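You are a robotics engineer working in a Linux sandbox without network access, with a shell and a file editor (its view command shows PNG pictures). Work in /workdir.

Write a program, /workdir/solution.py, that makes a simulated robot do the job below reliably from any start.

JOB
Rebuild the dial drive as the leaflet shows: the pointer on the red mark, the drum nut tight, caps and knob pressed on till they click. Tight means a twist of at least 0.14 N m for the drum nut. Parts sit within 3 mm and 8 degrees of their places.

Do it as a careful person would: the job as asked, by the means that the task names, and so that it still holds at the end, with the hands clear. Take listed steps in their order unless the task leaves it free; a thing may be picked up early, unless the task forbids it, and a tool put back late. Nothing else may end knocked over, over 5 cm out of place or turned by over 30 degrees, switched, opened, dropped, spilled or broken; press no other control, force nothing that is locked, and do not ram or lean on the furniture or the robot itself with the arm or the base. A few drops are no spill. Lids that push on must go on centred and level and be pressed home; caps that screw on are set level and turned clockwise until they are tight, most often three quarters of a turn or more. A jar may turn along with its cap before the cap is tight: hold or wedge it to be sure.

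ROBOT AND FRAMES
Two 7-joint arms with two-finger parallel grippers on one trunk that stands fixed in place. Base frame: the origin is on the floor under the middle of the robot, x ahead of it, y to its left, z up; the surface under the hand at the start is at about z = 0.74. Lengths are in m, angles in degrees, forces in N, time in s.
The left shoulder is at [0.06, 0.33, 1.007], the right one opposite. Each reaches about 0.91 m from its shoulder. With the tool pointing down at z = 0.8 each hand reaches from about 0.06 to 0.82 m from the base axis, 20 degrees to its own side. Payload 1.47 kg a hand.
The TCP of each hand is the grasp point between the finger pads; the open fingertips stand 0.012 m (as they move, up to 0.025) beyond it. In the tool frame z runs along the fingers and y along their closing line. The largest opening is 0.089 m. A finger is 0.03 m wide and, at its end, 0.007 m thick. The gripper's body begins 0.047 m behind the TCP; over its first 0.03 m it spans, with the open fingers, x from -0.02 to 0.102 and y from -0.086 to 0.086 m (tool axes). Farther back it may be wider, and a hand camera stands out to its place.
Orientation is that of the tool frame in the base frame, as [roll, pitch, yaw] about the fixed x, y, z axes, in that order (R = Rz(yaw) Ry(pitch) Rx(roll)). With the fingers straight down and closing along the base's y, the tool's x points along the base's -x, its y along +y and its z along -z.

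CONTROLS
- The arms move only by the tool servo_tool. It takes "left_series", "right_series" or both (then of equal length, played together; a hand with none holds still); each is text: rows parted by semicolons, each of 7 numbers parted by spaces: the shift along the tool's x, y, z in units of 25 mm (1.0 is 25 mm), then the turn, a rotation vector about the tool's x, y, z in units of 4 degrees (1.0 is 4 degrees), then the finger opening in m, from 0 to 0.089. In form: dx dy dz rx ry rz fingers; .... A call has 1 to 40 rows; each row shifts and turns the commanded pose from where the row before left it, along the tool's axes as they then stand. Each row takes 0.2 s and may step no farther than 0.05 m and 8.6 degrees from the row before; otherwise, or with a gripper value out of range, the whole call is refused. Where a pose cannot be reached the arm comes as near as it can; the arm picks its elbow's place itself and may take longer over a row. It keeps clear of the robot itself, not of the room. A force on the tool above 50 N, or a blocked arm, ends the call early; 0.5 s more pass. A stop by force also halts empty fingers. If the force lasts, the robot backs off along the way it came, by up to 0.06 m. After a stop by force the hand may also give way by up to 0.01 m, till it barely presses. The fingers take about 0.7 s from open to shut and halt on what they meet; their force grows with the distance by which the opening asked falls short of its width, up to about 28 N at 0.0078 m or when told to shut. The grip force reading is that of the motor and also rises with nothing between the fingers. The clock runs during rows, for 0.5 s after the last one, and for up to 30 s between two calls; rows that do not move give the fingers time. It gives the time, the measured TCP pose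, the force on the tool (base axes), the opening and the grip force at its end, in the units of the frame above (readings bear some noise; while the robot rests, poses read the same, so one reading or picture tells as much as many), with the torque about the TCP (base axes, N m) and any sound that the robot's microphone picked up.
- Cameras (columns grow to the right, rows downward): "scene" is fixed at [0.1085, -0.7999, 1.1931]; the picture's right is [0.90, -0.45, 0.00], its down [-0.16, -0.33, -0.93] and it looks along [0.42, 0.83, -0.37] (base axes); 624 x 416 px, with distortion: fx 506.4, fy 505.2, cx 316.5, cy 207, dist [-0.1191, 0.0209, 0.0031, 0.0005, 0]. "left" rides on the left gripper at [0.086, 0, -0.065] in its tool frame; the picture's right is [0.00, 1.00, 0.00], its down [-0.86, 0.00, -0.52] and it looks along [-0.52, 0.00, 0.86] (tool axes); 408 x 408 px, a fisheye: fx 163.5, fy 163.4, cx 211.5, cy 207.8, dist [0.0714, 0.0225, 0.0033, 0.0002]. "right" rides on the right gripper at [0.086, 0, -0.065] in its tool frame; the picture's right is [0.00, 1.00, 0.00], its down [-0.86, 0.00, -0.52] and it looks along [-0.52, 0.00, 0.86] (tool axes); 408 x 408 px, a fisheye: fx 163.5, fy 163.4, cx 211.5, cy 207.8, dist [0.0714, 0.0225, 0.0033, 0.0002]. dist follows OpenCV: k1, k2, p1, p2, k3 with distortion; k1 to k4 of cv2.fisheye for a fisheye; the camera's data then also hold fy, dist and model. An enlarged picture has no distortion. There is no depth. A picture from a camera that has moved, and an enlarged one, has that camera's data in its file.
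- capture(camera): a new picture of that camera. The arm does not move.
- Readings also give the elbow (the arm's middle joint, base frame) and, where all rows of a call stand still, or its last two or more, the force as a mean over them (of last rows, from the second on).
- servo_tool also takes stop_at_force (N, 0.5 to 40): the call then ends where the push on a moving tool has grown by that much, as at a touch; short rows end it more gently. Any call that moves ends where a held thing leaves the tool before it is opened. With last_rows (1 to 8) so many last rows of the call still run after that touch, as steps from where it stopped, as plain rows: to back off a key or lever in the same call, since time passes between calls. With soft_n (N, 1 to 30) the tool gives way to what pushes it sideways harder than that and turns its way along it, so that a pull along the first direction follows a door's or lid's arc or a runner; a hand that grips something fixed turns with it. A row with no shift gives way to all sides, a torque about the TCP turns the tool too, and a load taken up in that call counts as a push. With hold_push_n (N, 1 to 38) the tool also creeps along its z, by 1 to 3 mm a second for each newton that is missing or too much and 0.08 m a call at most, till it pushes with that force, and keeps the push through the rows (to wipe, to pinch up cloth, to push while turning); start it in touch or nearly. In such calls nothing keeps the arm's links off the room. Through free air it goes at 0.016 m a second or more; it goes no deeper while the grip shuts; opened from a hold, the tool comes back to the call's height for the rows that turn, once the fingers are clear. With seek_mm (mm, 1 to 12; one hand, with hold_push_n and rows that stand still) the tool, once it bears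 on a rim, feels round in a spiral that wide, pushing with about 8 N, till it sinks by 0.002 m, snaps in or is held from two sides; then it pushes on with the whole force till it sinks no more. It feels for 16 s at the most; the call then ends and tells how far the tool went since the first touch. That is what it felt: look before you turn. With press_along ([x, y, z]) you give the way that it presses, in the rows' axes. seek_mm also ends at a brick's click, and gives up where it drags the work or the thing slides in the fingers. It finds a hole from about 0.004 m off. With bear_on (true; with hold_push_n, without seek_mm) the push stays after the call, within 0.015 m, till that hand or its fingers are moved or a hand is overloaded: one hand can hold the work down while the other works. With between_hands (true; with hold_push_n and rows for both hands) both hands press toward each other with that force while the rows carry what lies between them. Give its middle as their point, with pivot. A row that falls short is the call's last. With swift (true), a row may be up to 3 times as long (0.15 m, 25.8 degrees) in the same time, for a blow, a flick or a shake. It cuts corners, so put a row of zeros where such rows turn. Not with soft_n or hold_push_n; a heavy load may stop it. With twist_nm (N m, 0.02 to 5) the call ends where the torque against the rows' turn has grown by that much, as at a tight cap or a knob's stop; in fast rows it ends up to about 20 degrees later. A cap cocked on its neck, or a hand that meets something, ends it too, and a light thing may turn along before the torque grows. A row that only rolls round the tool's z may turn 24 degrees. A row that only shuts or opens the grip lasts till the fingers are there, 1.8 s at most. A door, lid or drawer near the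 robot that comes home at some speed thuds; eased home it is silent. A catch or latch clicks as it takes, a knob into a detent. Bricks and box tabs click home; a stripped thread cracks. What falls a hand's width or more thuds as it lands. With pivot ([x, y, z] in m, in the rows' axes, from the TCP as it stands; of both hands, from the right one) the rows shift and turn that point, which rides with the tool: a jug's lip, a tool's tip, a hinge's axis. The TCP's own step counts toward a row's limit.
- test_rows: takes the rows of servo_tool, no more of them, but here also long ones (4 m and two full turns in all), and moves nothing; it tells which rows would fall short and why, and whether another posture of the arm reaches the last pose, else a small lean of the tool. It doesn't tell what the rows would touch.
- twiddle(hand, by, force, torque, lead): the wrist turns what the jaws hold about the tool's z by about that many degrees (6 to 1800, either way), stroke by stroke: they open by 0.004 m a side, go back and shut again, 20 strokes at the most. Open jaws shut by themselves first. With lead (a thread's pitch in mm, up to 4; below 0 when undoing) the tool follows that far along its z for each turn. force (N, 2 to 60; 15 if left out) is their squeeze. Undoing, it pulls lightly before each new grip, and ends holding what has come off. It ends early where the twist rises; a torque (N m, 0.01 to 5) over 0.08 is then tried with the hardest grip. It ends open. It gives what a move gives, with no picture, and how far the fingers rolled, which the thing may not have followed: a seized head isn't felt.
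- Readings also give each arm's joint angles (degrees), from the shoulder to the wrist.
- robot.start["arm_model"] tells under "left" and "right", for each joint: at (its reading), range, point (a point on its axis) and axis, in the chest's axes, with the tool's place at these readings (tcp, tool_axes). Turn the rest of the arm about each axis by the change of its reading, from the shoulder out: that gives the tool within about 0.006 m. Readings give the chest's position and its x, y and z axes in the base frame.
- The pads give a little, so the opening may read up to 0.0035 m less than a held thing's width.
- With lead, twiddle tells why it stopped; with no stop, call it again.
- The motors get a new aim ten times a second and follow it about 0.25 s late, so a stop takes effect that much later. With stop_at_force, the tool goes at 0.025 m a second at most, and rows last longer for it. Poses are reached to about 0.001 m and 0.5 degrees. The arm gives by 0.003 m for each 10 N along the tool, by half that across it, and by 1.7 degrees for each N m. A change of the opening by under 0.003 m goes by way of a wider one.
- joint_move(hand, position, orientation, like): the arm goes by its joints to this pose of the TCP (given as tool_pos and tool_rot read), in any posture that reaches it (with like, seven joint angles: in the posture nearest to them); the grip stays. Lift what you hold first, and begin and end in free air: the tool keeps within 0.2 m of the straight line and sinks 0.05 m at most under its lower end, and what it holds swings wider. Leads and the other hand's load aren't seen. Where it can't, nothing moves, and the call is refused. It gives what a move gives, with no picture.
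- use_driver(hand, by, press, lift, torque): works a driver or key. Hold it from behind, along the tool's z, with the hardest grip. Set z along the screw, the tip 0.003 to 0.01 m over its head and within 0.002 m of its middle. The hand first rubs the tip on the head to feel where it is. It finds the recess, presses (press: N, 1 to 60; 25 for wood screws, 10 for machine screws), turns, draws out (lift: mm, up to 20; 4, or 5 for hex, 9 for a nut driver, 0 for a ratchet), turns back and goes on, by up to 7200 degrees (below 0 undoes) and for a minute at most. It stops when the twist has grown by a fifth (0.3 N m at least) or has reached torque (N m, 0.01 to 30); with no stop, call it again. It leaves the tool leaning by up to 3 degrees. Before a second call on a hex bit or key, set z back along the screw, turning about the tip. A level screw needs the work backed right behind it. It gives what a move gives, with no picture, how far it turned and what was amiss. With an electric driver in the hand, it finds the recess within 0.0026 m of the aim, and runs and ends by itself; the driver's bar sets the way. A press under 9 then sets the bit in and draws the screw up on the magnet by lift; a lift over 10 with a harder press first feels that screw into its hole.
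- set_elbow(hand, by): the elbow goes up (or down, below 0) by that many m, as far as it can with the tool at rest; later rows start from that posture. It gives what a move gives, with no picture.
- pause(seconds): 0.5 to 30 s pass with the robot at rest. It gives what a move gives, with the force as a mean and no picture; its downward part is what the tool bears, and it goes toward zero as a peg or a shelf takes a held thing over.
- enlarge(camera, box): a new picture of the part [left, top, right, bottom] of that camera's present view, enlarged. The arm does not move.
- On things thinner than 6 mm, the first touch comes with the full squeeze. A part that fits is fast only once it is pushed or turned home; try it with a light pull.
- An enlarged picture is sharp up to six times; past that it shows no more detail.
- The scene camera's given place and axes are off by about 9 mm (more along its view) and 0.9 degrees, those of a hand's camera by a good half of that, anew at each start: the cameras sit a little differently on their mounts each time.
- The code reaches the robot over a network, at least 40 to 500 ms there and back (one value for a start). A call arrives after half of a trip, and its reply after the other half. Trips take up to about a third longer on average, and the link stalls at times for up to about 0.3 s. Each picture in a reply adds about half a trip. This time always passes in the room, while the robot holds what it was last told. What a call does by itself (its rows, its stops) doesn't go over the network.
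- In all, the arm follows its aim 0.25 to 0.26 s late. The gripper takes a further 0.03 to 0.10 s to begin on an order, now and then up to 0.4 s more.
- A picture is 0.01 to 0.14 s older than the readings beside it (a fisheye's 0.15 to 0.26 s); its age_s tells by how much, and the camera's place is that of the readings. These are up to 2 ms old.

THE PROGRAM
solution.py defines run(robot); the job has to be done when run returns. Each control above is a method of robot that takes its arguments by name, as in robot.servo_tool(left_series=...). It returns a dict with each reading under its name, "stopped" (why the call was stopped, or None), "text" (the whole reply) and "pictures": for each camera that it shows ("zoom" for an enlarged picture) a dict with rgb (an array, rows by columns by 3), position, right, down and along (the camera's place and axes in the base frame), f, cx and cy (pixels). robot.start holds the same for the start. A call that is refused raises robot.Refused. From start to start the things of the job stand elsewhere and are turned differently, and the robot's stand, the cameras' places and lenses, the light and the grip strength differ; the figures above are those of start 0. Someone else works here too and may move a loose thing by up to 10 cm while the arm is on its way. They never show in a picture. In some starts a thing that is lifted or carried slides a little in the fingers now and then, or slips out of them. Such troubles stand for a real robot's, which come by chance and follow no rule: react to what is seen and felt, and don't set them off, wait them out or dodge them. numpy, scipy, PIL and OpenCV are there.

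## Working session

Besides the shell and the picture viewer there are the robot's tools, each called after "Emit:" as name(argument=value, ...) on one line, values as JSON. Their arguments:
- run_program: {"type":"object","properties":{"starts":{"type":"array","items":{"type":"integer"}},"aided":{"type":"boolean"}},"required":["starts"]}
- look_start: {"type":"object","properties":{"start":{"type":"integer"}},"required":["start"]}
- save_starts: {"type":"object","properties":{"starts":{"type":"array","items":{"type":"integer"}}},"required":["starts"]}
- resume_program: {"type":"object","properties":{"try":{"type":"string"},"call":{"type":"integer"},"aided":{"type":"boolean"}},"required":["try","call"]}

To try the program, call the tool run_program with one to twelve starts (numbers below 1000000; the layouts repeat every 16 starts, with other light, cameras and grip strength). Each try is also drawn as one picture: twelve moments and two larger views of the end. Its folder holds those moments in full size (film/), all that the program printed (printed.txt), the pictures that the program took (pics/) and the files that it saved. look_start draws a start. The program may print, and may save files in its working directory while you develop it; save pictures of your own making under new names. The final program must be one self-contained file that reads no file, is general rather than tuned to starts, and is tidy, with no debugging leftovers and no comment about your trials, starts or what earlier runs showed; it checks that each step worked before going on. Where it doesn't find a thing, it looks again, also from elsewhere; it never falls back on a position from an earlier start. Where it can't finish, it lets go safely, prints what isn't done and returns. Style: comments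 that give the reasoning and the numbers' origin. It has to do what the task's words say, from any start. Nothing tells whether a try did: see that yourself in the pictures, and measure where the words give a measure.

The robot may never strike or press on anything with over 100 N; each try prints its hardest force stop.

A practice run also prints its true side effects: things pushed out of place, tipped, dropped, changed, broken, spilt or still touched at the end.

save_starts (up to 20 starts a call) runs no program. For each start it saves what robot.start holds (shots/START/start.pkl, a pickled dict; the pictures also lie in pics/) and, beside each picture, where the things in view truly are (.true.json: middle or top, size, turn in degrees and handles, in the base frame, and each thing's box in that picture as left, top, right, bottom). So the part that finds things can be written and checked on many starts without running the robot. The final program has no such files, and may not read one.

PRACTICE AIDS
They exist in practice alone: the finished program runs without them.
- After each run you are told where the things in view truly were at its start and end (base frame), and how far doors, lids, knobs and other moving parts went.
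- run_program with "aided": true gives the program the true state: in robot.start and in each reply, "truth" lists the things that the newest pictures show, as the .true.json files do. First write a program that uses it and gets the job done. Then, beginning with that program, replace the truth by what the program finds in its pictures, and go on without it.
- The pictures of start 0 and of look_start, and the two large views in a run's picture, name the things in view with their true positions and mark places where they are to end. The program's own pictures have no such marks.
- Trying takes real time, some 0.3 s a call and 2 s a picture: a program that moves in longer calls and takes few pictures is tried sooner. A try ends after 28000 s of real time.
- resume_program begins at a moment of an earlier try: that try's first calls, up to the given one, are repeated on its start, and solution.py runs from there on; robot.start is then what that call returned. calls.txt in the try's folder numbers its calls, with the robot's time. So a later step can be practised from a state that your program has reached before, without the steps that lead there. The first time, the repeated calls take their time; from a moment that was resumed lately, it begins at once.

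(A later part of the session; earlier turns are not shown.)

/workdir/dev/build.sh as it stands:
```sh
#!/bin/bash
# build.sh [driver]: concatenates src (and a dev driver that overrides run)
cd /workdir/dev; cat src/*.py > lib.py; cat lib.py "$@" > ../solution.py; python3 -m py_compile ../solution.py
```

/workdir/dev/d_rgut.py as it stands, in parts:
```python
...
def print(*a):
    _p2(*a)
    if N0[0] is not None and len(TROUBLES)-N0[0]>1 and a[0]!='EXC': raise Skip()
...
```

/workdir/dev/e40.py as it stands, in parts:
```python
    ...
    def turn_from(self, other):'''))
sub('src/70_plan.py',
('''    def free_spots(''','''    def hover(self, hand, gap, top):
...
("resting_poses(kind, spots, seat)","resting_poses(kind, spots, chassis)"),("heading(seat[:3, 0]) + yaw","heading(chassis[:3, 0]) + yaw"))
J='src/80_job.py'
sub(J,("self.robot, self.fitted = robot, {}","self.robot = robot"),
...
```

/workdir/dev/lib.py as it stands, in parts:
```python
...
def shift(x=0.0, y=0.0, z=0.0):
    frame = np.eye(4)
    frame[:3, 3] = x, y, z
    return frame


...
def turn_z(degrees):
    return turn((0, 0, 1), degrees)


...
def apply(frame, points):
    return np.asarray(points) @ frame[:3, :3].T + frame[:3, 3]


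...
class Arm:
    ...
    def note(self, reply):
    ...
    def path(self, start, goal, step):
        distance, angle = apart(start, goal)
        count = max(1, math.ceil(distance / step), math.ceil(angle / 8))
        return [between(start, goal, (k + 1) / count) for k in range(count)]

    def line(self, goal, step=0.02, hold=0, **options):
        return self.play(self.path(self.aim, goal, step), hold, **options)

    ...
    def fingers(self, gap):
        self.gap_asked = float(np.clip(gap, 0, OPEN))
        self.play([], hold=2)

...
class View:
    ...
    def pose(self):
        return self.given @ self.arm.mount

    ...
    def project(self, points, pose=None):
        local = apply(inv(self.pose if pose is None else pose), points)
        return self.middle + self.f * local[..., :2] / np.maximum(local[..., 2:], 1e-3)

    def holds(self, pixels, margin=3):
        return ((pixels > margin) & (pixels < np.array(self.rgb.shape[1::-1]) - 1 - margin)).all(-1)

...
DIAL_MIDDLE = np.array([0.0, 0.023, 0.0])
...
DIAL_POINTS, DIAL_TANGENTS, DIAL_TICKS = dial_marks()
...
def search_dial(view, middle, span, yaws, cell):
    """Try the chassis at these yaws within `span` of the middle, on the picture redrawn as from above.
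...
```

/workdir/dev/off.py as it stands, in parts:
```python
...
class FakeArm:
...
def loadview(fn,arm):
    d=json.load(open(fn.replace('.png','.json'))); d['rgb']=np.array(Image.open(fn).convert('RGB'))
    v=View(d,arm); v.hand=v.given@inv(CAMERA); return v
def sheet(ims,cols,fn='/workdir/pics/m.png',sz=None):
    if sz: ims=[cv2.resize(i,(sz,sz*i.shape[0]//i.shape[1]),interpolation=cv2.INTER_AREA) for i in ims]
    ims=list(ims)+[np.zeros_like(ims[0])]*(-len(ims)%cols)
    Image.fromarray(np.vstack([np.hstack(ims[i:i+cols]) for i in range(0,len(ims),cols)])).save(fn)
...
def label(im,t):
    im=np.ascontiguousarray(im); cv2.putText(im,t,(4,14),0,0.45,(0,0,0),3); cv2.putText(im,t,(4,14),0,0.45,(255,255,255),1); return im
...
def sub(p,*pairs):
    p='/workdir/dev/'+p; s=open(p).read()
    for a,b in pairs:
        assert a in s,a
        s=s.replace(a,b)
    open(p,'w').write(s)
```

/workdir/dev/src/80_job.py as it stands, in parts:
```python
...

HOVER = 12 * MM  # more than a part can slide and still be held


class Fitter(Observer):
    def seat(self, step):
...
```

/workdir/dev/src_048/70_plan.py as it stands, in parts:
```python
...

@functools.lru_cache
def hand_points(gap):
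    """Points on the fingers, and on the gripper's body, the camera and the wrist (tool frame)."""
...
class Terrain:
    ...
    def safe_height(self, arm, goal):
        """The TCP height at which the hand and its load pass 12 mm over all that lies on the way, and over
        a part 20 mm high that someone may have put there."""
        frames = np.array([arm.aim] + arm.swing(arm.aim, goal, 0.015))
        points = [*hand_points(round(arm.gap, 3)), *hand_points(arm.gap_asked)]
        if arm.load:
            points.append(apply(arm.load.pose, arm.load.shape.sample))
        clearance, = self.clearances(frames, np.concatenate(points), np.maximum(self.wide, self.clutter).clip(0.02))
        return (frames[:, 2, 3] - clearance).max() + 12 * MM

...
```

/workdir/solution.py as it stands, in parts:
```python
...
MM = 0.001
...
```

View /workdir/runs/053_start162/film.png

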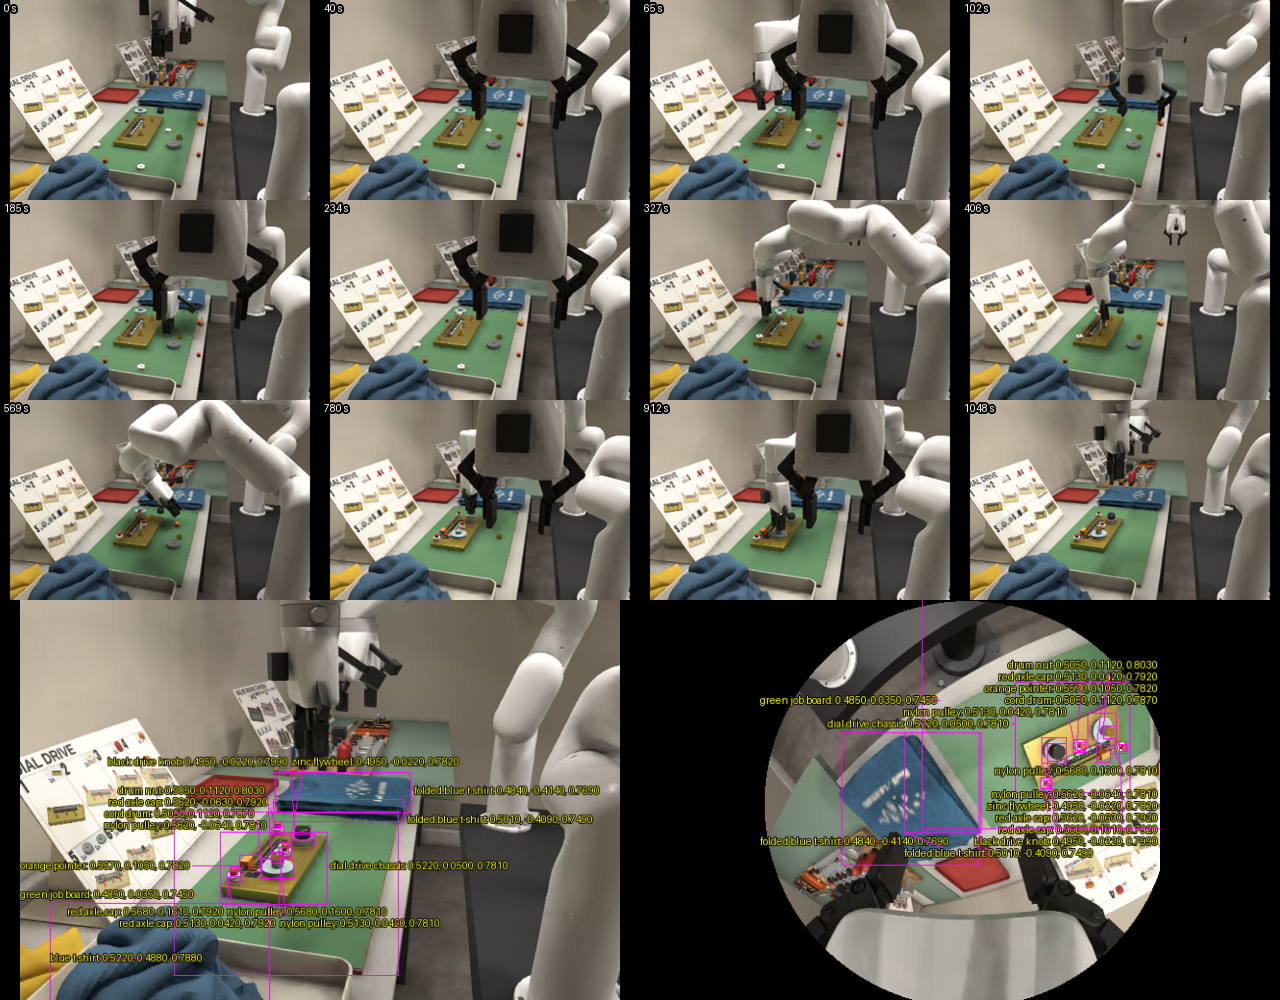

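```bash
cd /workdir/dev; python3 - <<'EOF'
from off import *
import os
d='/workdir/runs/053_start162/'
fs=sorted(glob.glob(d+'pics/*zoom.png'),key=lambda f:int(os.path.basename(f).split('_')[0]))
calls=[l.split() for l in open(d+'calls.txt') if 'enlarge' in l]
print(len(fs),len(calls))
ch=shift(.521,.035,.771)@turn_z(-90)
out=[]
for f,c in zip(fs,calls):
    v=loadview(f,FakeArm('x'))
    P=apply(ch,DIAL_MIDDLE); dist=np.linalg.norm(v.eye-P)
    if v.holds(v.project(apply(ch,DIAL_POINTS))).mean()>.7 and dist<.27:
        sc,fr=search_dial(v,ch[:3,3],.035,[-92,-90,-88],.002)
        if sc>.4: out.append(f"{os.path.basename(f)[:3]}/#{c[0]}/{c[1]}s:{(fr[1,3]-.035)*1000:.0f}")
print(' '.join(out))
EOF
```

```text
110 110
012/#10/16.5s:1 016/#13/20.7s:-1 020/#16/25.5s:5 023/#19/30.0s:1 027/#22/35.2s:7 033/#26/46.8s:-7 037/#29/50.9s:-9 040/#32/55.5s:-1 044/#35/60.7s:1 048/#38/66.6s:3 133/#109/207.5s:-3 136/#112/212.3s:-1 231/#199/343.5s:-1 244/#211/361.4s:1
```

Emit:
run_program(starts=[165,166,169,170,171,180])

```text
start 165: the program ran to its end; ended at 915 s after 502 calls; force stops 0; side effects: none; picture: runs/054_start165/film.png
truly, at the start (base frame, m): dial drive chassis middle [0.582, -0.058, 0.781], turned -89.0 degrees; nylon pulley middle [0.495, -0.036, 0.755], turned -11.0 degrees; nylon pulley middle [0.466, -0.123, 0.755], turned 29.0 degrees; nylon pulley middle [0.674, -0.034, 0.755], turned 78.0 degrees; cord drum middle [0.641, -0.272, 0.761], turned -69.0 degrees; zinc flywheel middle [0.399, -0.07, 0.758], turned 177.0 degrees; orange pointer middle [0.367, -0.288, 0.753], turned -165.0 degrees; red axle cap middle [0.687, 0.073, 0.757], turned 13.0 degrees; red axle cap middle [0.477, -0.276, 0.757], turned 82.0 degrees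; red axle cap middle [0.651, 0.207, 0.757], turned 79.0 degrees; drum nut middle [0.479, 0.165, 0.757], turned -71.0 degrees; black drive knob middle [0.375, -0.147, 0.757], turned 77.0 degrees; green job board middle [0.546, -0.059, 0.745], turned -89.0 degrees; blue t-shirt middle [0.572, 0.388, 0.788]; wash basket middle [0.55, 0.38, 0.765], turned -180.0 degrees; folded blue t-shirt middle [0.534, -0.514, 0.769], turned -89.0 degrees
truly, at the end (base frame, m): dial drive chassis middle [0.582, -0.059, 0.781], turned -89.0 degrees; nylon pulley middle [0.573, -0.067, 0.781], turned -29.0 degrees; nylon pulley middle [0.627, -0.17, 0.781], turned -3.0 degrees; nylon pulley middle [0.622, 0.054, 0.781], turned 19.0 degrees; cord drum middle [0.561, 0.003, 0.787], turned -41.0 degrees; zinc flywheel middle [0.558, -0.131, 0.782], turned 162.0 degrees; orange pointer middle [0.614, -0.003, 0.782], turned -89.0 degrees; red axle cap middle [0.573, -0.067, 0.792], turned -8.0 degrees; red axle cap middle [0.627, -0.17, 0.792], turned 86.0 degrees; red axle cap middle [0.623, 0.054, 0.792], turned 47.0 degrees; drum nut middle [0.562, 0.003, 0.803], turned -112.0 degrees; black drive knob middle [0.558, -0.131, 0.799], turned 34.0 degrees; green job board middle [0.546, -0.059, 0.745], turned -89.0 degrees; blue t-shirt middle [0.572, 0.388, 0.788]; wash basket middle [0.55, 0.38, 0.765], turned -180.0 degrees; folded blue t-shirt middle [0.534, -0.514, 0.769], turned -89.0 degrees

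start 166: the program ran to its end; ended at 829 s after 515 calls; force stops 0; side effects: none; picture: runs/054_start166/film.png
truly, at the start (base frame, m): dial drive chassis middle [0.52, -0.009, 0.781], turned -92.0 degrees; nylon pulley middle [0.414, -0.031, 0.755], turned -104.0 degrees; nylon pulley middle [0.319, -0.078, 0.755], turned -136.0 degrees; nylon pulley middle [0.617, 0.255, 0.755], turned -141.0 degrees; cord drum middle [0.384, -0.226, 0.761], turned -101.0 degrees; zinc flywheel middle [0.56, -0.191, 0.758], turned 174.0 degrees; orange pointer middle [0.323, 0.005, 0.759], turned -164.0 degrees; red axle cap middle [0.354, 0.197, 0.757], turned 162.0 degrees; red axle cap middle [0.641, 0.103, 0.757], turned 118.0 degrees; red axle cap middle [0.503, 0.229, 0.757], turned 107.0 degrees; drum nut middle [0.388, -0.134, 0.757], turned 94.0 degrees; black drive knob middle [0.617, -0.022, 0.761], turned -105.0 degrees; green job board middle [0.484, -0.008, 0.745], turned -92.0 degrees; blue t-shirt middle [0.523, 0.438, 0.788]; wash basket middle [0.5, 0.43, 0.765], turned 180.0 degrees; dial drive leaflet middle [0.816, -0.006, 0.873], turned -99.0 degrees
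truly, at the end (base frame, m): dial drive chassis middle [0.52, -0.01, 0.781], turned -92.0 degrees; nylon pulley middle [0.51, -0.018, 0.781], turned -102.0 degrees; nylon pulley middle [0.559, -0.123, 0.781], turned 169.0 degrees; nylon pulley middle [0.567, 0.1, 0.781], turned -149.0 degrees; cord drum middle [0.503, 0.052, 0.787], turned -78.0 degrees; zinc flywheel middle [0.492, -0.081, 0.782], turned -159.0 degrees; orange pointer middle [0.555, 0.046, 0.782], turned -92.0 degrees; red axle cap middle [0.511, -0.018, 0.792], turned 143.0 degrees; red axle cap middle [0.559, -0.124, 0.792], turned 94.0 degrees; red axle cap middle [0.567, 0.1, 0.792], turned 97.0 degrees; drum nut middle [0.503, 0.052, 0.803], turned 80.0 degrees; black drive knob middle [0.492, -0.081, 0.799], turned -109.0 degrees; blue t-shirt middle [0.523, 0.438, 0.788]; green job board middle [0.484, -0.008, 0.745], turned -92.0 degrees; wash basket middle [0.5, 0.43, 0.765], turned 180.0 degrees; folded blue t-shirt middle [0.484, -0.464, 0.769], turned -89.0 degrees

start 169: the program ran to its end; ended at 1076 s after 539 calls; force stops 0; side effects: none; picture: runs/054_start169/film.png
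truly, at the start (base frame, m): dial drive chassis middle [0.558, -0.176, 0.781], turned -62.0 degrees; nylon pulley middle [0.326, -0.038, 0.752], turned 162.0 degrees; nylon pulley middle [0.55, 0.107, 0.755], turned 97.0 degrees; nylon pulley middle [0.568, 0.053, 0.755], turned 77.0 degrees; cord drum middle [0.593, -0.384, 0.761], turned -165.0 degrees; zinc flywheel middle [0.322, -0.383, 0.755], turned 90.0 degrees; orange pointer middle [0.409, -0.006, 0.759], turned -154.0 degrees; red axle cap middle [0.337, -0.105, 0.757], turned 85.0 degrees; red axle cap middle [0.473, 0.073, 0.757], turned 83.0 degrees; red axle cap middle [0.575, 0.008, 0.757], turned -159.0 degrees; drum nut middle [0.352, -0.325, 0.757], turned 0.0 degrees; black drive knob middle [0.293, -0.212, 0.75], turned 27.0 degrees; blue t-shirt middle [0.522, 0.288, 0.788]; wash basket middle [0.5, 0.28, 0.765], turned -180.0 degrees; green job board middle [0.495, -0.161, 0.745], turned -90.0 degrees
truly, at the end (base frame, m): dial drive chassis middle [0.558, -0.176, 0.781], turned -62.0 degrees; nylon pulley middle [0.543, -0.057, 0.781], turned 135.0 degrees; nylon pulley middle [0.554, -0.187, 0.781], turned 67.0 degrees; nylon pulley middle [0.65, -0.255, 0.781], turned 40.0 degrees; cord drum middle [0.512, -0.131, 0.787], turned -134.0 degrees; zinc flywheel middle [0.57, -0.251, 0.782], turned 50.0 degrees; orange pointer middle [0.561, -0.112, 0.782], turned -62.0 degrees; red axle cap middle [0.649, -0.254, 0.792], turned 55.0 degrees; red axle cap middle [0.543, -0.057, 0.792], turned 69.0 degrees; red axle cap middle [0.554, -0.188, 0.792], turned -175.0 degrees; drum nut middle [0.512, -0.131, 0.803], turned -6.0 degrees; black drive knob middle [0.57, -0.252, 0.799],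 turned -4.0 degrees; blue t-shirt middle [0.522, 0.288, 0.788]; green job board middle [0.495, -0.161, 0.745], turned -90.0 degrees; wash basket middle [0.5, 0.28, 0.765], turned -180.0 degrees; dial drive leaflet middle [0.809, -0.166, 0.873], turned -93.0 degrees

start 170: the program ran to its end; ended at 1269 s after 610 calls; force stops 0; side effects: none; picture: runs/054_start170/film.png
truly, at the start (base frame, m): dial drive chassis middle [0.621, -0.065, 0.781], turned -90.0 degrees; nylon pulley middle [0.759, 0.001, 0.751], turned 91.0 degrees; nylon pulley middle [0.707, 0.112, 0.755], turned -165.0 degrees; nylon pulley middle [0.72, 0.154, 0.755], turned 24.0 degrees; cord drum middle [0.46, -0.29, 0.761], turned 176.0 degrees; zinc flywheel middle [0.445, -0.21, 0.758], turned 117.0 degrees; orange pointer middle [0.435, -0.071, 0.759], turned 58.0 degrees; red axle cap middle [0.412, 0.057, 0.746], turned -55.0 degrees; red axle cap middle [0.399, 0.115, 0.746], turned 23.0 degrees; red axle cap middle [0.434, 0.202, 0.757], turned -44.0 degrees; drum nut middle [0.73, -0.246, 0.757], turned -40.0 degrees; black drive knob middle [0.399, -0.019, 0.75], turned -106.0 degrees; blue t-shirt middle [0.622, 0.388, 0.788]; wash basket middle [0.6, 0.38, 0.765], turned -180.0 degrees; green job board middle [0.585, -0.065, 0.745], turned -90.0 degrees
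truly, at the end (base frame, m): dial drive chassis middle [0.621, -0.065, 0.781], turned -90.0 degrees; nylon pulley middle [0.612, -0.073, 0.781], turned -136.0 degrees; nylon pulley middle [0.664, -0.177, 0.781], turned 116.0 degrees; nylon pulley middle [0.664, 0.047, 0.781], turned 49.0 degrees; cord drum middle [0.601, -0.003, 0.787], turned -155.0 degrees; zinc flywheel middle [0.596, -0.137, 0.782], turned 117.0 degrees; orange pointer middle [0.654, -0.008, 0.782], turned -90.0 degrees; red axle cap middle [0.664, -0.177, 0.792], turned -95.0 degrees; red axle cap middle [0.612, -0.073, 0.792], turned -4.0 degrees; red axle cap middle [0.664, 0.047, 0.792], turned -80.0 degrees; drum nut middle [0.602, -0.003, 0.803], turned -39.0 degrees; black drive knob middle [0.596, -0.137, 0.799], turned -137.0 degrees; green job board middle [0.585, -0.065, 0.745], turned -90.0 degrees; blue t-shirt middle [0.622, 0.388, 0.788]; wash basket middle [0.6, 0.38, 0.765], turned -180.0 degrees; folded blue t-shirt middle [0.584, -0.514, 0.769], turned -89.0 degrees
pulley: the pulley is not where it was; looking again

start 171: the program ran to its end; ended at 975 s after 483 calls; force stops 0; side effects: none; picture: runs/054_start171/film.png
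truly, at the start (base frame, m): dial drive chassis middle [0.671, 0.035, 0.781], turned -90.0 degrees; nylon pulley middle [0.601, 0.248, 0.755], turned -101.0 degrees; nylon pulley middle [0.78, 0.203, 0.755], turned -163.0 degrees; nylon pulley middle [0.525, 0.269, 0.755], turned 110.0 degrees; cord drum middle [0.72, -0.171, 0.761], turned -54.0 degrees; zinc flywheel middle [0.473, -0.169, 0.758], turned -85.0 degrees; orange pointer middle [0.61, -0.168, 0.759], turned 112.0 degrees; red axle cap middle [0.707, 0.198, 0.757], turned 0.0 degrees; red axle cap middle [0.499, 0.056, 0.757], turned -164.0 degrees; red axle cap middle [0.751, 0.239, 0.757], turned 172.0 degrees; drum nut middle [0.504, 0.184, 0.757], turned 70.0 degrees; black drive knob middle [0.544, -0.07, 0.761], turned -172.0 degrees; green job board middle [0.635, 0.035, 0.745], turned -90.0 degrees
truly, at the end (base frame, m): dial drive chassis middle [0.671, 0.035, 0.781], turned -90.0 degrees; nylon pulley middle [0.662, 0.028, 0.781], turned -122.0 degrees; nylon pulley middle [0.714, -0.076, 0.781], turned -166.0 degrees; nylon pulley middle [0.714, 0.147, 0.781], turned 140.0 degrees; cord drum middle [0.651, 0.098, 0.787], turned -17.0 degrees; zinc flywheel middle [0.646, -0.036, 0.782], turned -78.0 degrees; orange pointer middle [0.704, 0.092, 0.782], turned -90.0 degrees; red axle cap middle [0.662, 0.027, 0.792], turned -48.0 degrees; red axle cap middle [0.714, -0.077, 0.792], turned -160.0 degrees; red axle cap middle [0.714, 0.147, 0.792], turned 177.0 degrees; drum nut middle [0.652, 0.097, 0.803], turned 48.0 degrees; black drive knob middle [0.646, -0.037, 0.799], turned -172.0 degrees; green job board middle [0.635, 0.035, 0.745], turned -90.0 degrees; folded blue t-shirt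 middle [0.634, -0.414, 0.769], turned -89.0 degrees; folded blue t-shirt middle [0.651, -0.409, 0.749], turned -91.0 degrees

start 180: the program ran to its end; ended at 778 s after 465 calls; force stops 0; side effects: none; picture: runs/054_start180/film.png
truly, at the start (base frame, m): dial drive chassis middle [0.671, -0.115, 0.781], turned -90.0 degrees; nylon pulley middle [0.473, -0.091, 0.755], turned -62.0 degrees; nylon pulley middle [0.572, -0.168, 0.755], turned -6.0 degrees; nylon pulley middle [0.58, -0.059, 0.755], turned 106.0 degrees; cord drum middle [0.793, -0.178, 0.761], turned -166.0 degrees; zinc flywheel middle [0.676, -0.346, 0.758], turned -16.0 degrees; orange pointer middle [0.609, -0.292, 0.759], turned 23.0 degrees; red axle cap middle [0.512, 0.129, 0.757], turned 68.0 degrees; red axle cap middle [0.731, 0.096, 0.757], turned 31.0 degrees; red axle cap middle [0.667, 0.14, 0.757], turned -140.0 degrees; drum nut middle [0.439, 0.063, 0.746], turned -121.0 degrees; black drive knob middle [0.552, -0.354, 0.761], turned 32.0 degrees; blue t-shirt middle [0.672, 0.338, 0.788]; green job board middle [0.635, -0.115, 0.745], turned -90.0 degrees; wash basket middle [0.65, 0.33, 0.765], turned -180.0 degrees; folded blue t-shirt middle [0.634, -0.564, 0.769], turned -89.0 degrees
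truly, at the end (base frame, m): dial drive chassis middle [0.671, -0.115, 0.781], turned -90.0 degrees; nylon pulley middle [0.662, -0.123, 0.781], turned -76.0 degrees; nylon pulley middle [0.714, -0.227, 0.781], turned -46.0 degrees; nylon pulley middle [0.714, -0.003, 0.781], turned -28.0 degrees; cord drum middle [0.652, -0.053, 0.787], turned -166.0 degrees; zinc flywheel middle [0.646, -0.187, 0.782], turned -5.0 degrees; orange pointer middle [0.704, -0.06, 0.782], turned -90.0 degrees; red axle cap middle [0.662, -0.123, 0.792], turned 45.0 degrees; red axle cap middle [0.714, -0.227, 0.792], turned 2.0 degrees; red axle cap middle [0.714, -0.003, 0.792], turned -157.0 degrees; drum nut middle [0.652, -0.053, 0.803], turned -157.0 degrees; black drive knob middle [0.646, -0.187, 0.799], turned 46.0 degrees; green job board middle [0.635, -0.115, 0.745], turned -90.0 degrees; blue t-shirt middle [0.672, 0.338, 0.788]; wash basket middle [0.65, 0.33, 0.765], turned -180.0 degrees
```

```bash
cd /workdir; python3 dev/endchk.py <<'EOF'
165: dial drive chassis middle [0.582, -0.059, 0.781], turned -89.0 degrees; nylon pulley middle [0.573, -0.067, 0.781]; nylon pulley middle [0.627, -0.17, 0.781]; nylon pulley middle [0.622, 0.054, 0.781]; cord drum middle [0.561, 0.003, 0.787]; zinc flywheel middle [0.558, -0.131, 0.782]; orange pointer middle [0.614, -0.003, 0.782], turned -89.0 degrees; red axle cap middle [0.573, -0.067, 0.792]; red axle cap middle [0.627, -0.17, 0.792]; red axle cap middle [0.623, 0.054, 0.792]; drum nut middle [0.562, 0.003, 0.803]; black drive knob middle [0.558, -0.131, 0.799]
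166: dial drive chassis middle [0.52, -0.01, 0.781], turned -92.0 degrees; nylon pulley middle [0.51, -0.018, 0.781]; nylon pulley middle [0.559, -0.123, 0.781]; nylon pulley middle [0.567, 0.1, 0.781]; cord drum middle [0.503, 0.052, 0.787]; zinc flywheel middle [0.492, -0.081, 0.782]; orange pointer middle [0.555, 0.046, 0.782], turned -92.0 degrees; red axle cap middle [0.511, -0.018, 0.792]; red axle cap middle [0.559, -0.124, 0.792]; red axle cap middle [0.567, 0.1, 0.792]; drum nut middle [0.503, 0.052, 0.803]; black drive knob middle [0.492, -0.081, 0.799]
169: dial drive chassis middle [0.558, -0.176, 0.781], turned -62.0 degrees; nylon pulley middle [0.543, -0.057, 0.781]; nylon pulley middle [0.554, -0.187, 0.781]; nylon pulley middle [0.65, -0.255, 0.781]; cord drum middle [0.512, -0.131, 0.787]; zinc flywheel middle [0.57, -0.251, 0.782]; orange pointer middle [0.561, -0.112, 0.782], turned -62.0 degrees; red axle cap middle [0.649, -0.254, 0.792]; red axle cap middle [0.543, -0.057, 0.792]; red axle cap middle [0.554, -0.188, 0.792]; drum nut middle [0.512, -0.131, 0.803]; black drive knob middle [0.57, -0.252, 0.799]
170: dial drive chassis middle [0.621, -0.065, 0.781], turned -90.0 degrees; nylon pulley middle [0.612, -0.073, 0.781]; nylon pulley middle [0.664, -0.177, 0.781]; nylon pulley middle [0.664, 0.047, 0.781]; cord drum middle [0.601, -0.003, 0.787]; zinc flywheel middle [0.596, -0.137, 0.782]; orange pointer middle [0.654, -0.008, 0.782], turned -90.0 degrees; red axle cap middle [0.664, -0.177, 0.792]; red axle cap middle [0.612, -0.073, 0.792]; red axle cap middle [0.664, 0.047, 0.792]; drum nut middle [0.602, -0.003, 0.803]; black drive knob middle [0.596, -0.137, 0.799]
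171: dial drive chassis middle [0.671, 0.035, 0.781], turned -90.0 degrees; nylon pulley middle [0.662, 0.028, 0.781]; nylon pulley middle [0.714, -0.076, 0.781]; nylon pulley middle [0.714, 0.147, 0.781]; cord drum middle [0.651, 0.098, 0.787]; zinc flywheel middle [0.646, -0.036, 0.782]; orange pointer middle [0.704, 0.092, 0.782], turned -90.0 degrees; red axle cap middle [0.662, 0.027, 0.792]; red axle cap middle [0.714, -0.077, 0.792]; red axle cap middle [0.714, 0.147, 0.792]; drum nut middle [0.652, 0.097, 0.803]; black drive knob middle [0.646, -0.037, 0.799]
180: dial drive chassis middle [0.671, -0.115, 0.781], turned -90.0 degrees; nylon pulley middle [0.662, -0.123, 0.781]; nylon pulley middle [0.714, -0.227, 0.781]; nylon pulley middle [0.714, -0.003, 0.781]; cord drum middle [0.652, -0.053, 0.787]; zinc flywheel middle [0.646, -0.187, 0.782]; orange pointer middle [0.704, -0.06, 0.782], turned -90.0 degrees; red axle cap middle [0.662, -0.123, 0.792]; red axle cap middle [0.714, -0.227, 0.792]; red axle cap middle [0.714, -0.003, 0.792]; drum nut middle [0.652, -0.053, 0.803]; black drive knob middle [0.646, -0.187, 0.799]
EOF
for d in runs/054_*; do echo "$d twiddles: $(grep -c twiddle $d/calls.txt) last: $(grep twiddle $d/calls.txt | tail -1)"; done
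cd dev; python3 - <<'EOF'
from off import *
import os
def zooms(d): return sorted(glob.glob(d+'/pics/*zoom.png'),key=lambda f:int(os.path.basename(f).split('_')[0]))
ims=[]
for d in sorted(glob.glob('/workdir/runs/05[34]_*')):
    f=zooms(d)[-3]
    ims.append(label(cv2.resize(np.array(Image.open(f).convert('RGB')),(360,360),interpolation=cv2.INTER_AREA),d.split('start')[1]))
sheet(ims,4)
d='/workdir/runs/053_start162'
calls=[l.split() for l in open(d+'/calls.txt') if 'enlarge' in l]
ims=[label(cv2.resize(np.array(Image.open(f).convert('RGB')),(190,190),interpolation=cv2.INTER_AREA),f'#{c[0]} {c[1]}') for f,c in zip(zooms(d),calls) if 355<float(c[1])<800]
print(len(ims)); sheet(ims,9,'/workdir/pics/m2.png')
EOF
```

```text
165 parts 11 worst xy 1.1 mm, worst z 0.0 mm pointer (array([-55.4,  33. ]), 0.0)
166 parts 11 worst xy 1.3 mm, worst z 0.0 mm pointer (array([-57.2,  33. ]), 0.0)
169 parts 11 worst xy 1.5 mm, worst z 0.0 mm pointer (array([-55.1,  32.7]), 0.0)
170 parts 11 worst xy 1.1 mm, worst z 0.0 mm pointer (array([-57.,  33.]), 0.0)
171 parts 11 worst xy 1.4 mm, worst z 0.0 mm pointer (array([-57.,  33.]), 0.0)
180 parts 11 worst xy 1.1 mm, worst z 0.0 mm pointer (array([-55.,  33.]), 0.0)
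runs/054_start165 twiddles: 3 last: 484 891.9 s twiddle
runs/054_start166 twiddles: 3 last: 490 793.1 s twiddle
runs/054_start169 twiddles: 3 last: 515 1042.7 s twiddle
runs/054_start170 twiddles: 3 last: 593 1241.1 s twiddle
runs/054_start171 twiddles: 3 last: 466 948.8 s twiddle
runs/054_start180 twiddles: 3 last: 447 753.6 s twiddle
46
```

View /workdir/pics/m.png

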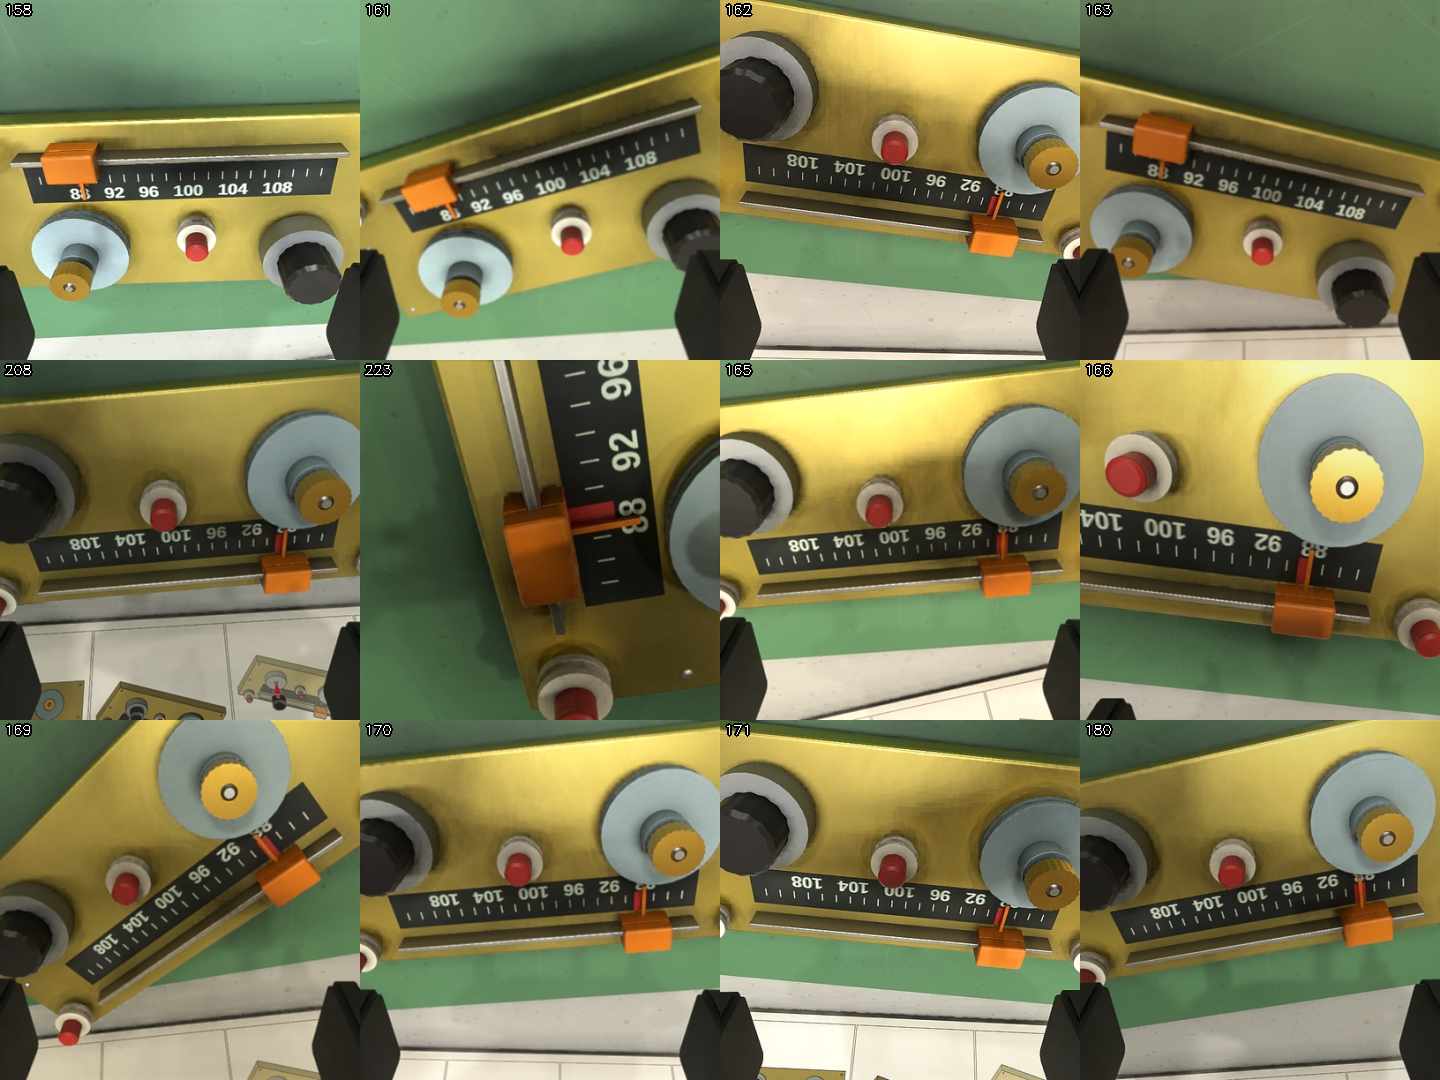

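View /workdir/pics/m2.png

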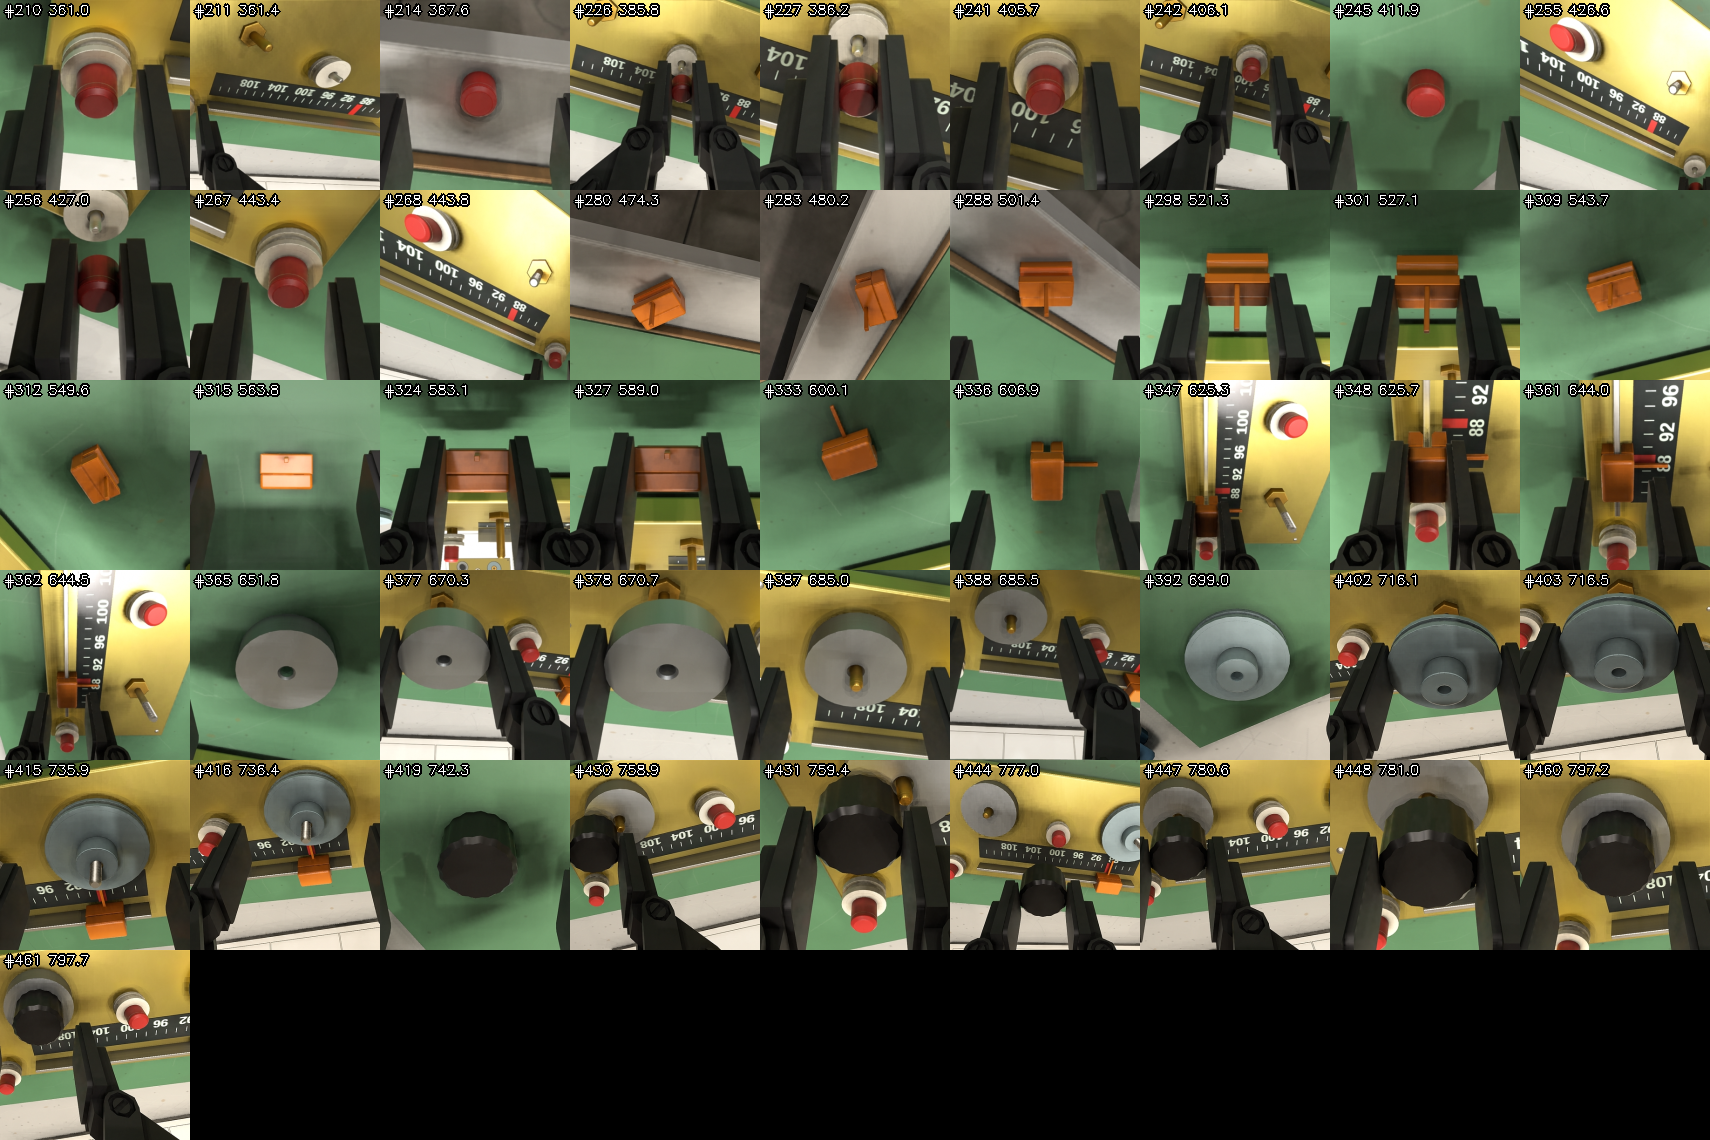

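```bash
cd /workdir/dev; sed -n 415,447p ../runs/053_start162/calls.txt | tr '\n' ';'; cat > d_end.py <<'EOF'

np.set_printoptions(precision=2,suppress=True,linewidth=200)
def seen(robot,a,name):
    T=robot.capture(camera=a.side).get('truth') or []
    return [(t['centre'],t['yaw']) for t in T if name in t['name']]
def run(robot):
    arms=[Arm(robot,s) for s in('left','right')]
    a=min(arms,key=lambda a:a.pose[2,3]); a.gap_asked=.034
    print(a.side,a.pose[:3,3]*1000,a.gap,'chassis',seen(robot,a,'chassis'),'knob',seen(robot,a,'knob'))
    nut=seen(robot,a,'nut')
    if nut and np.linalg.norm(np.array(nut[0][0][:2])-a.pose[:2,3])<.004:
        out=[]; t0=a.note(robot.pause(seconds=1.0))[a.side+'_torque'][2]; a.fingers(0); print('grip',a.reply[a.side+'_gripper_force'],'zero',t0,nut)
        for k in range(8):
            a.line(a.aim@turn_z(3.0)); out.append((a.reply[a.side+'_torque'][2],seen(robot,a,'nut')[0][1]))
        print('PROBE',out); a.fingers(.034)
EOF
./build.sh d_end.py
```

```text
415 735.9 s enlarge;416 736.4 s enlarge;417 740.6 s servo_tool;418 742.0 s pause;419 742.3 s enlarge;420 744.4 s servo_tool;421 745.7 s servo_tool;422 747.0 s servo_tool;423 748.1 s servo_tool;424 750.2 s servo_tool;425 751.4 s servo_tool;426 752.8 s servo_tool;427 754.7 s servo_tool;428 757.3 s servo_tool;429 758.6 s pause;430 758.9 s enlarge;431 759.4 s enlarge;432 761.0 s servo_tool;433 762.4 s servo_tool;434 763.6 s servo_tool;435 765.0 s pause;436 766.5 s servo_tool;437 767.7 s servo_tool;438 769.2 s servo_tool;439 770.4 s servo_tool;440 771.8 s servo_tool;441 773.4 s servo_tool;442 775.2 s servo_tool;443 776.7 s pause;444 777.0 s enlarge;445 778.9 s servo_tool;446 780.3 s pause;447 780.6 s enlarge;
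```

Emit:
resume_program(try="053_start162", call=427, aided=true)

```text
start 162: the program ran to its end; ended at 756 s after 3 calls; force stops 0; side effects: dd knob is still touched; picture: runs/055_start162/film.png
truly, at the start (base frame, m): dial drive chassis middle [0.521, 0.035, 0.781], turned -90.0 degrees; nylon pulley middle [0.447, 0.269, 0.755], turned 65.0 degrees; nylon pulley middle [0.635, 0.18, 0.755], turned -136.0 degrees; nylon pulley middle [0.419, 0.006, 0.755], turned -91.0 degrees; cord drum middle [0.59, -0.171, 0.761], turned -112.0 degrees; zinc flywheel middle [0.378, 0.116, 0.758], turned -1.0 degrees; orange pointer middle [0.302, -0.11, 0.757], turned -47.0 degrees; red axle cap middle [0.611, -0.047, 0.757], turned -107.0 degrees; red axle cap middle [0.288, 0.142, 0.746], turned -60.0 degrees; red axle cap middle [0.565, 0.264, 0.757], turned -108.0 degrees; drum nut middle [0.368, 0.053, 0.757], turned 38.0 degrees; black drive knob middle [0.496, -0.185, 0.761], turned -88.0 degrees; green job board middle [0.485, 0.035, 0.745], turned -90.0 degrees; blue t-shirt middle [0.522, 0.488, 0.788]; wash basket middle [0.5, 0.48, 0.765], turned -180.0 degrees
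truly, at the end (base frame, m): dial drive chassis middle [0.521, 0.035, 0.781], turned -90.0 degrees; nylon pulley middle [0.564, 0.147, 0.781], turned 81.0 degrees; nylon pulley middle [0.512, 0.027, 0.781], turned -150.0 degrees; nylon pulley middle [0.564, -0.077, 0.781], turned -144.0 degrees; cord drum middle [0.502, 0.097, 0.787], turned -89.0 degrees; zinc flywheel middle [0.496, -0.037, 0.782], turned -5.0 degrees; orange pointer middle [0.554, 0.092, 0.782], turned -90.0 degrees; red axle cap middle [0.564, -0.077, 0.792], turned -101.0 degrees; red axle cap middle [0.512, 0.027, 0.792], turned -47.0 degrees; red axle cap middle [0.564, 0.147, 0.792], turned -117.0 degrees; drum nut middle [0.368, 0.053, 0.757], turned 38.0 degrees; black drive knob middle [0.496, -0.184, 0.778], turned -85.0 degrees; green job board middle [0.485, 0.035, 0.745], turned -90.0 degrees; folded blue t-shirt middle [0.501, -0.409, 0.749], turned -91.0 degrees; folded blue t-shirt middle [0.484, -0.414, 0.769], turned -89.0 degrees; blue t-shirt middle [0.522, 0.488, 0.788]
right [ 496.  -184.2  809.2] 0.0316 chassis [([0.521, 0.035, 0.781], -90.0)] knob [([0.496, -0.184, 0.779], -85.0)]
```

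Emit:
resume_program(try="054_start180", call=447, aided=true)

```text
start 180: the program ran to its end; ended at 766 s after 22 calls; force stops 0; side effects: none; picture: runs/056_start180/film.png
truly, at the start (base frame, m): dial drive chassis middle [0.671, -0.115, 0.781], turned -90.0 degrees; nylon pulley middle [0.473, -0.091, 0.755], turned -62.0 degrees; nylon pulley middle [0.572, -0.168, 0.755], turned -6.0 degrees; nylon pulley middle [0.58, -0.059, 0.755], turned 106.0 degrees; cord drum middle [0.793, -0.178, 0.761], turned -166.0 degrees; zinc flywheel middle [0.676, -0.346, 0.758], turned -16.0 degrees; orange pointer middle [0.609, -0.292, 0.759], turned 23.0 degrees; red axle cap middle [0.512, 0.129, 0.757], turned 68.0 degrees; red axle cap middle [0.731, 0.096, 0.757], turned 31.0 degrees; red axle cap middle [0.667, 0.14, 0.757], turned -140.0 degrees; drum nut middle [0.439, 0.063, 0.746], turned -121.0 degrees; black drive knob middle [0.552, -0.354, 0.761], turned 32.0 degrees; blue t-shirt middle [0.672, 0.338, 0.788]; green job board middle [0.635, -0.115, 0.745], turned -90.0 degrees; wash basket middle [0.65, 0.33, 0.765], turned -180.0 degrees; folded blue t-shirt middle [0.634, -0.564, 0.769], turned -89.0 degrees
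truly, at the end (base frame, m): dial drive chassis middle [0.671, -0.115, 0.781], turned -90.0 degrees; nylon pulley middle [0.662, -0.123, 0.781], turned -76.0 degrees; nylon pulley middle [0.714, -0.227, 0.781], turned -46.0 degrees; nylon pulley middle [0.714, -0.003, 0.781], turned -28.0 degrees; cord drum middle [0.652, -0.053, 0.787], turned -166.0 degrees; zinc flywheel middle [0.646, -0.187, 0.782], turned -5.0 degrees; orange pointer middle [0.704, -0.06, 0.782], turned -90.0 degrees; red axle cap middle [0.662, -0.123, 0.792], turned 45.0 degrees; red axle cap middle [0.714, -0.227, 0.792], turned 2.0 degrees; red axle cap middle [0.714, -0.003, 0.792], turned -157.0 degrees; drum nut middle [0.652, -0.053, 0.803], turned -158.0 degrees; black drive knob middle [0.646, -0.187, 0.799], turned 46.0 degrees; green job board middle [0.635, -0.115, 0.745], turned -90.0 degrees; dial drive leaflet middle [0.984, -0.091, 0.873], turned -96.0 degrees; wash basket middle [0.65, 0.33, 0.765], turned -180.0 degrees; blue t-shirt middle [0.672, 0.338, 0.788]
right [651.6 -52.1 828.4] 0.0323 chassis [([0.671, -0.115, 0.781], -90.0)] knob [([0.646, -0.187, 0.799], 46.0)]
grip 27.6 zero 0.02 [([0.652, -0.053, 0.803], -157.0)]
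PROBE [(0.27, -157.0), (0.18, -157.0), (0.12, -158.0), (0.11, -158.0), (0.07, -158.0), (0.08, -158.0), (0.07, -158.0), (0.02, -158.0)]
```

```bash
cd /workdir; dev/build.sh; cmp solution.py dev/sol_053.py && echo restored
```

```text
restored
```

```bash
cd /workdir/dev; python3 - <<'EOF'
from off import sub
sub('src/80_job.py',
('''HOVER = 12 * MM  # more than a part can slide and still be held


''',''))
sub('src/70_plan.py',
('''@functools.lru_cache
def hand_points(gap):''','''HOVER = 16 * MM  # more than a part can slide and still be held: the pads cover 15 mm of the knob, the tallest


@functools.lru_cache
def hand_points(gap):'''),
('''        """The TCP height at which the hand and its load pass 12 mm over all that lies on the way, and over
        a part 20 mm high that someone may have put there."""''','''        """The TCP height at which the hand, and its load even if that has slid, pass clear over all that lies
        on the way, and over a part 20 mm high that someone may have put there."""'''),
("return (frames[:, 2, 3] - clearance).max() + 12 * MM","return (frames[:, 2, 3] - clearance).max() + (HOVER if arm.load else 12 * MM)"))
EOF
./build.sh; awk 'length>120' ../solution.py; cp ../solution.py sol_057.py; diff sol_053.py ../solution.py; grep -n HOVER ../solution.py
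```

```text
1173a1174,1176
> HOVER = 16 * MM  # more than a part can slide and still be held: the pads cover 15 mm of the knob, the tallest
> 
> 
1247,1248c1250,1251
<         """The TCP height at which the hand and its load pass 12 mm over all that lies on the way, and over
<         a part 20 mm high that someone may have put there."""
---
>         """The TCP height at which the hand, and its load even if that has slid, pass clear over all that lies
>         on the way, and over a part 20 mm high that someone may have put there."""
1254c1257
<         return (frames[:, 2, 3] - clearance).max() + 12 * MM
---
>         return (frames[:, 2, 3] - clearance).max() + (HOVER if arm.load else 12 * MM)
1623,1625d1625
< 
< 
< HOVER = 12 * MM  # more than a part can slide and still be held
1174:HOVER = 16 * MM  # more than a part can slide and still be held: the pads cover 15 mm of the knob, the tallest
1257:        return (frames[:, 2, 3] - clearance).max() + (HOVER if arm.load else 12 * MM)
1805:            pose = self.carry(arm, np.r_[poses, shift(z=3 * MM) @ poses], np.r_[costs, costs + 3], HOVER)
1815:            self.go(arm, shift(z=3 * HOVER) @ pose @ inv(arm.load.pose))
1830:            if self.carry(arm, spun(kind, self.seat(step)), 0.0, entry + HOVER) is None:
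1842:            arm.line(shift(z=HOVER - 3 * MM) @ above)
1854:            arm.line(shift(z=entry + HOVER - left) @ arm.aim, 0.005, hold=1)
```

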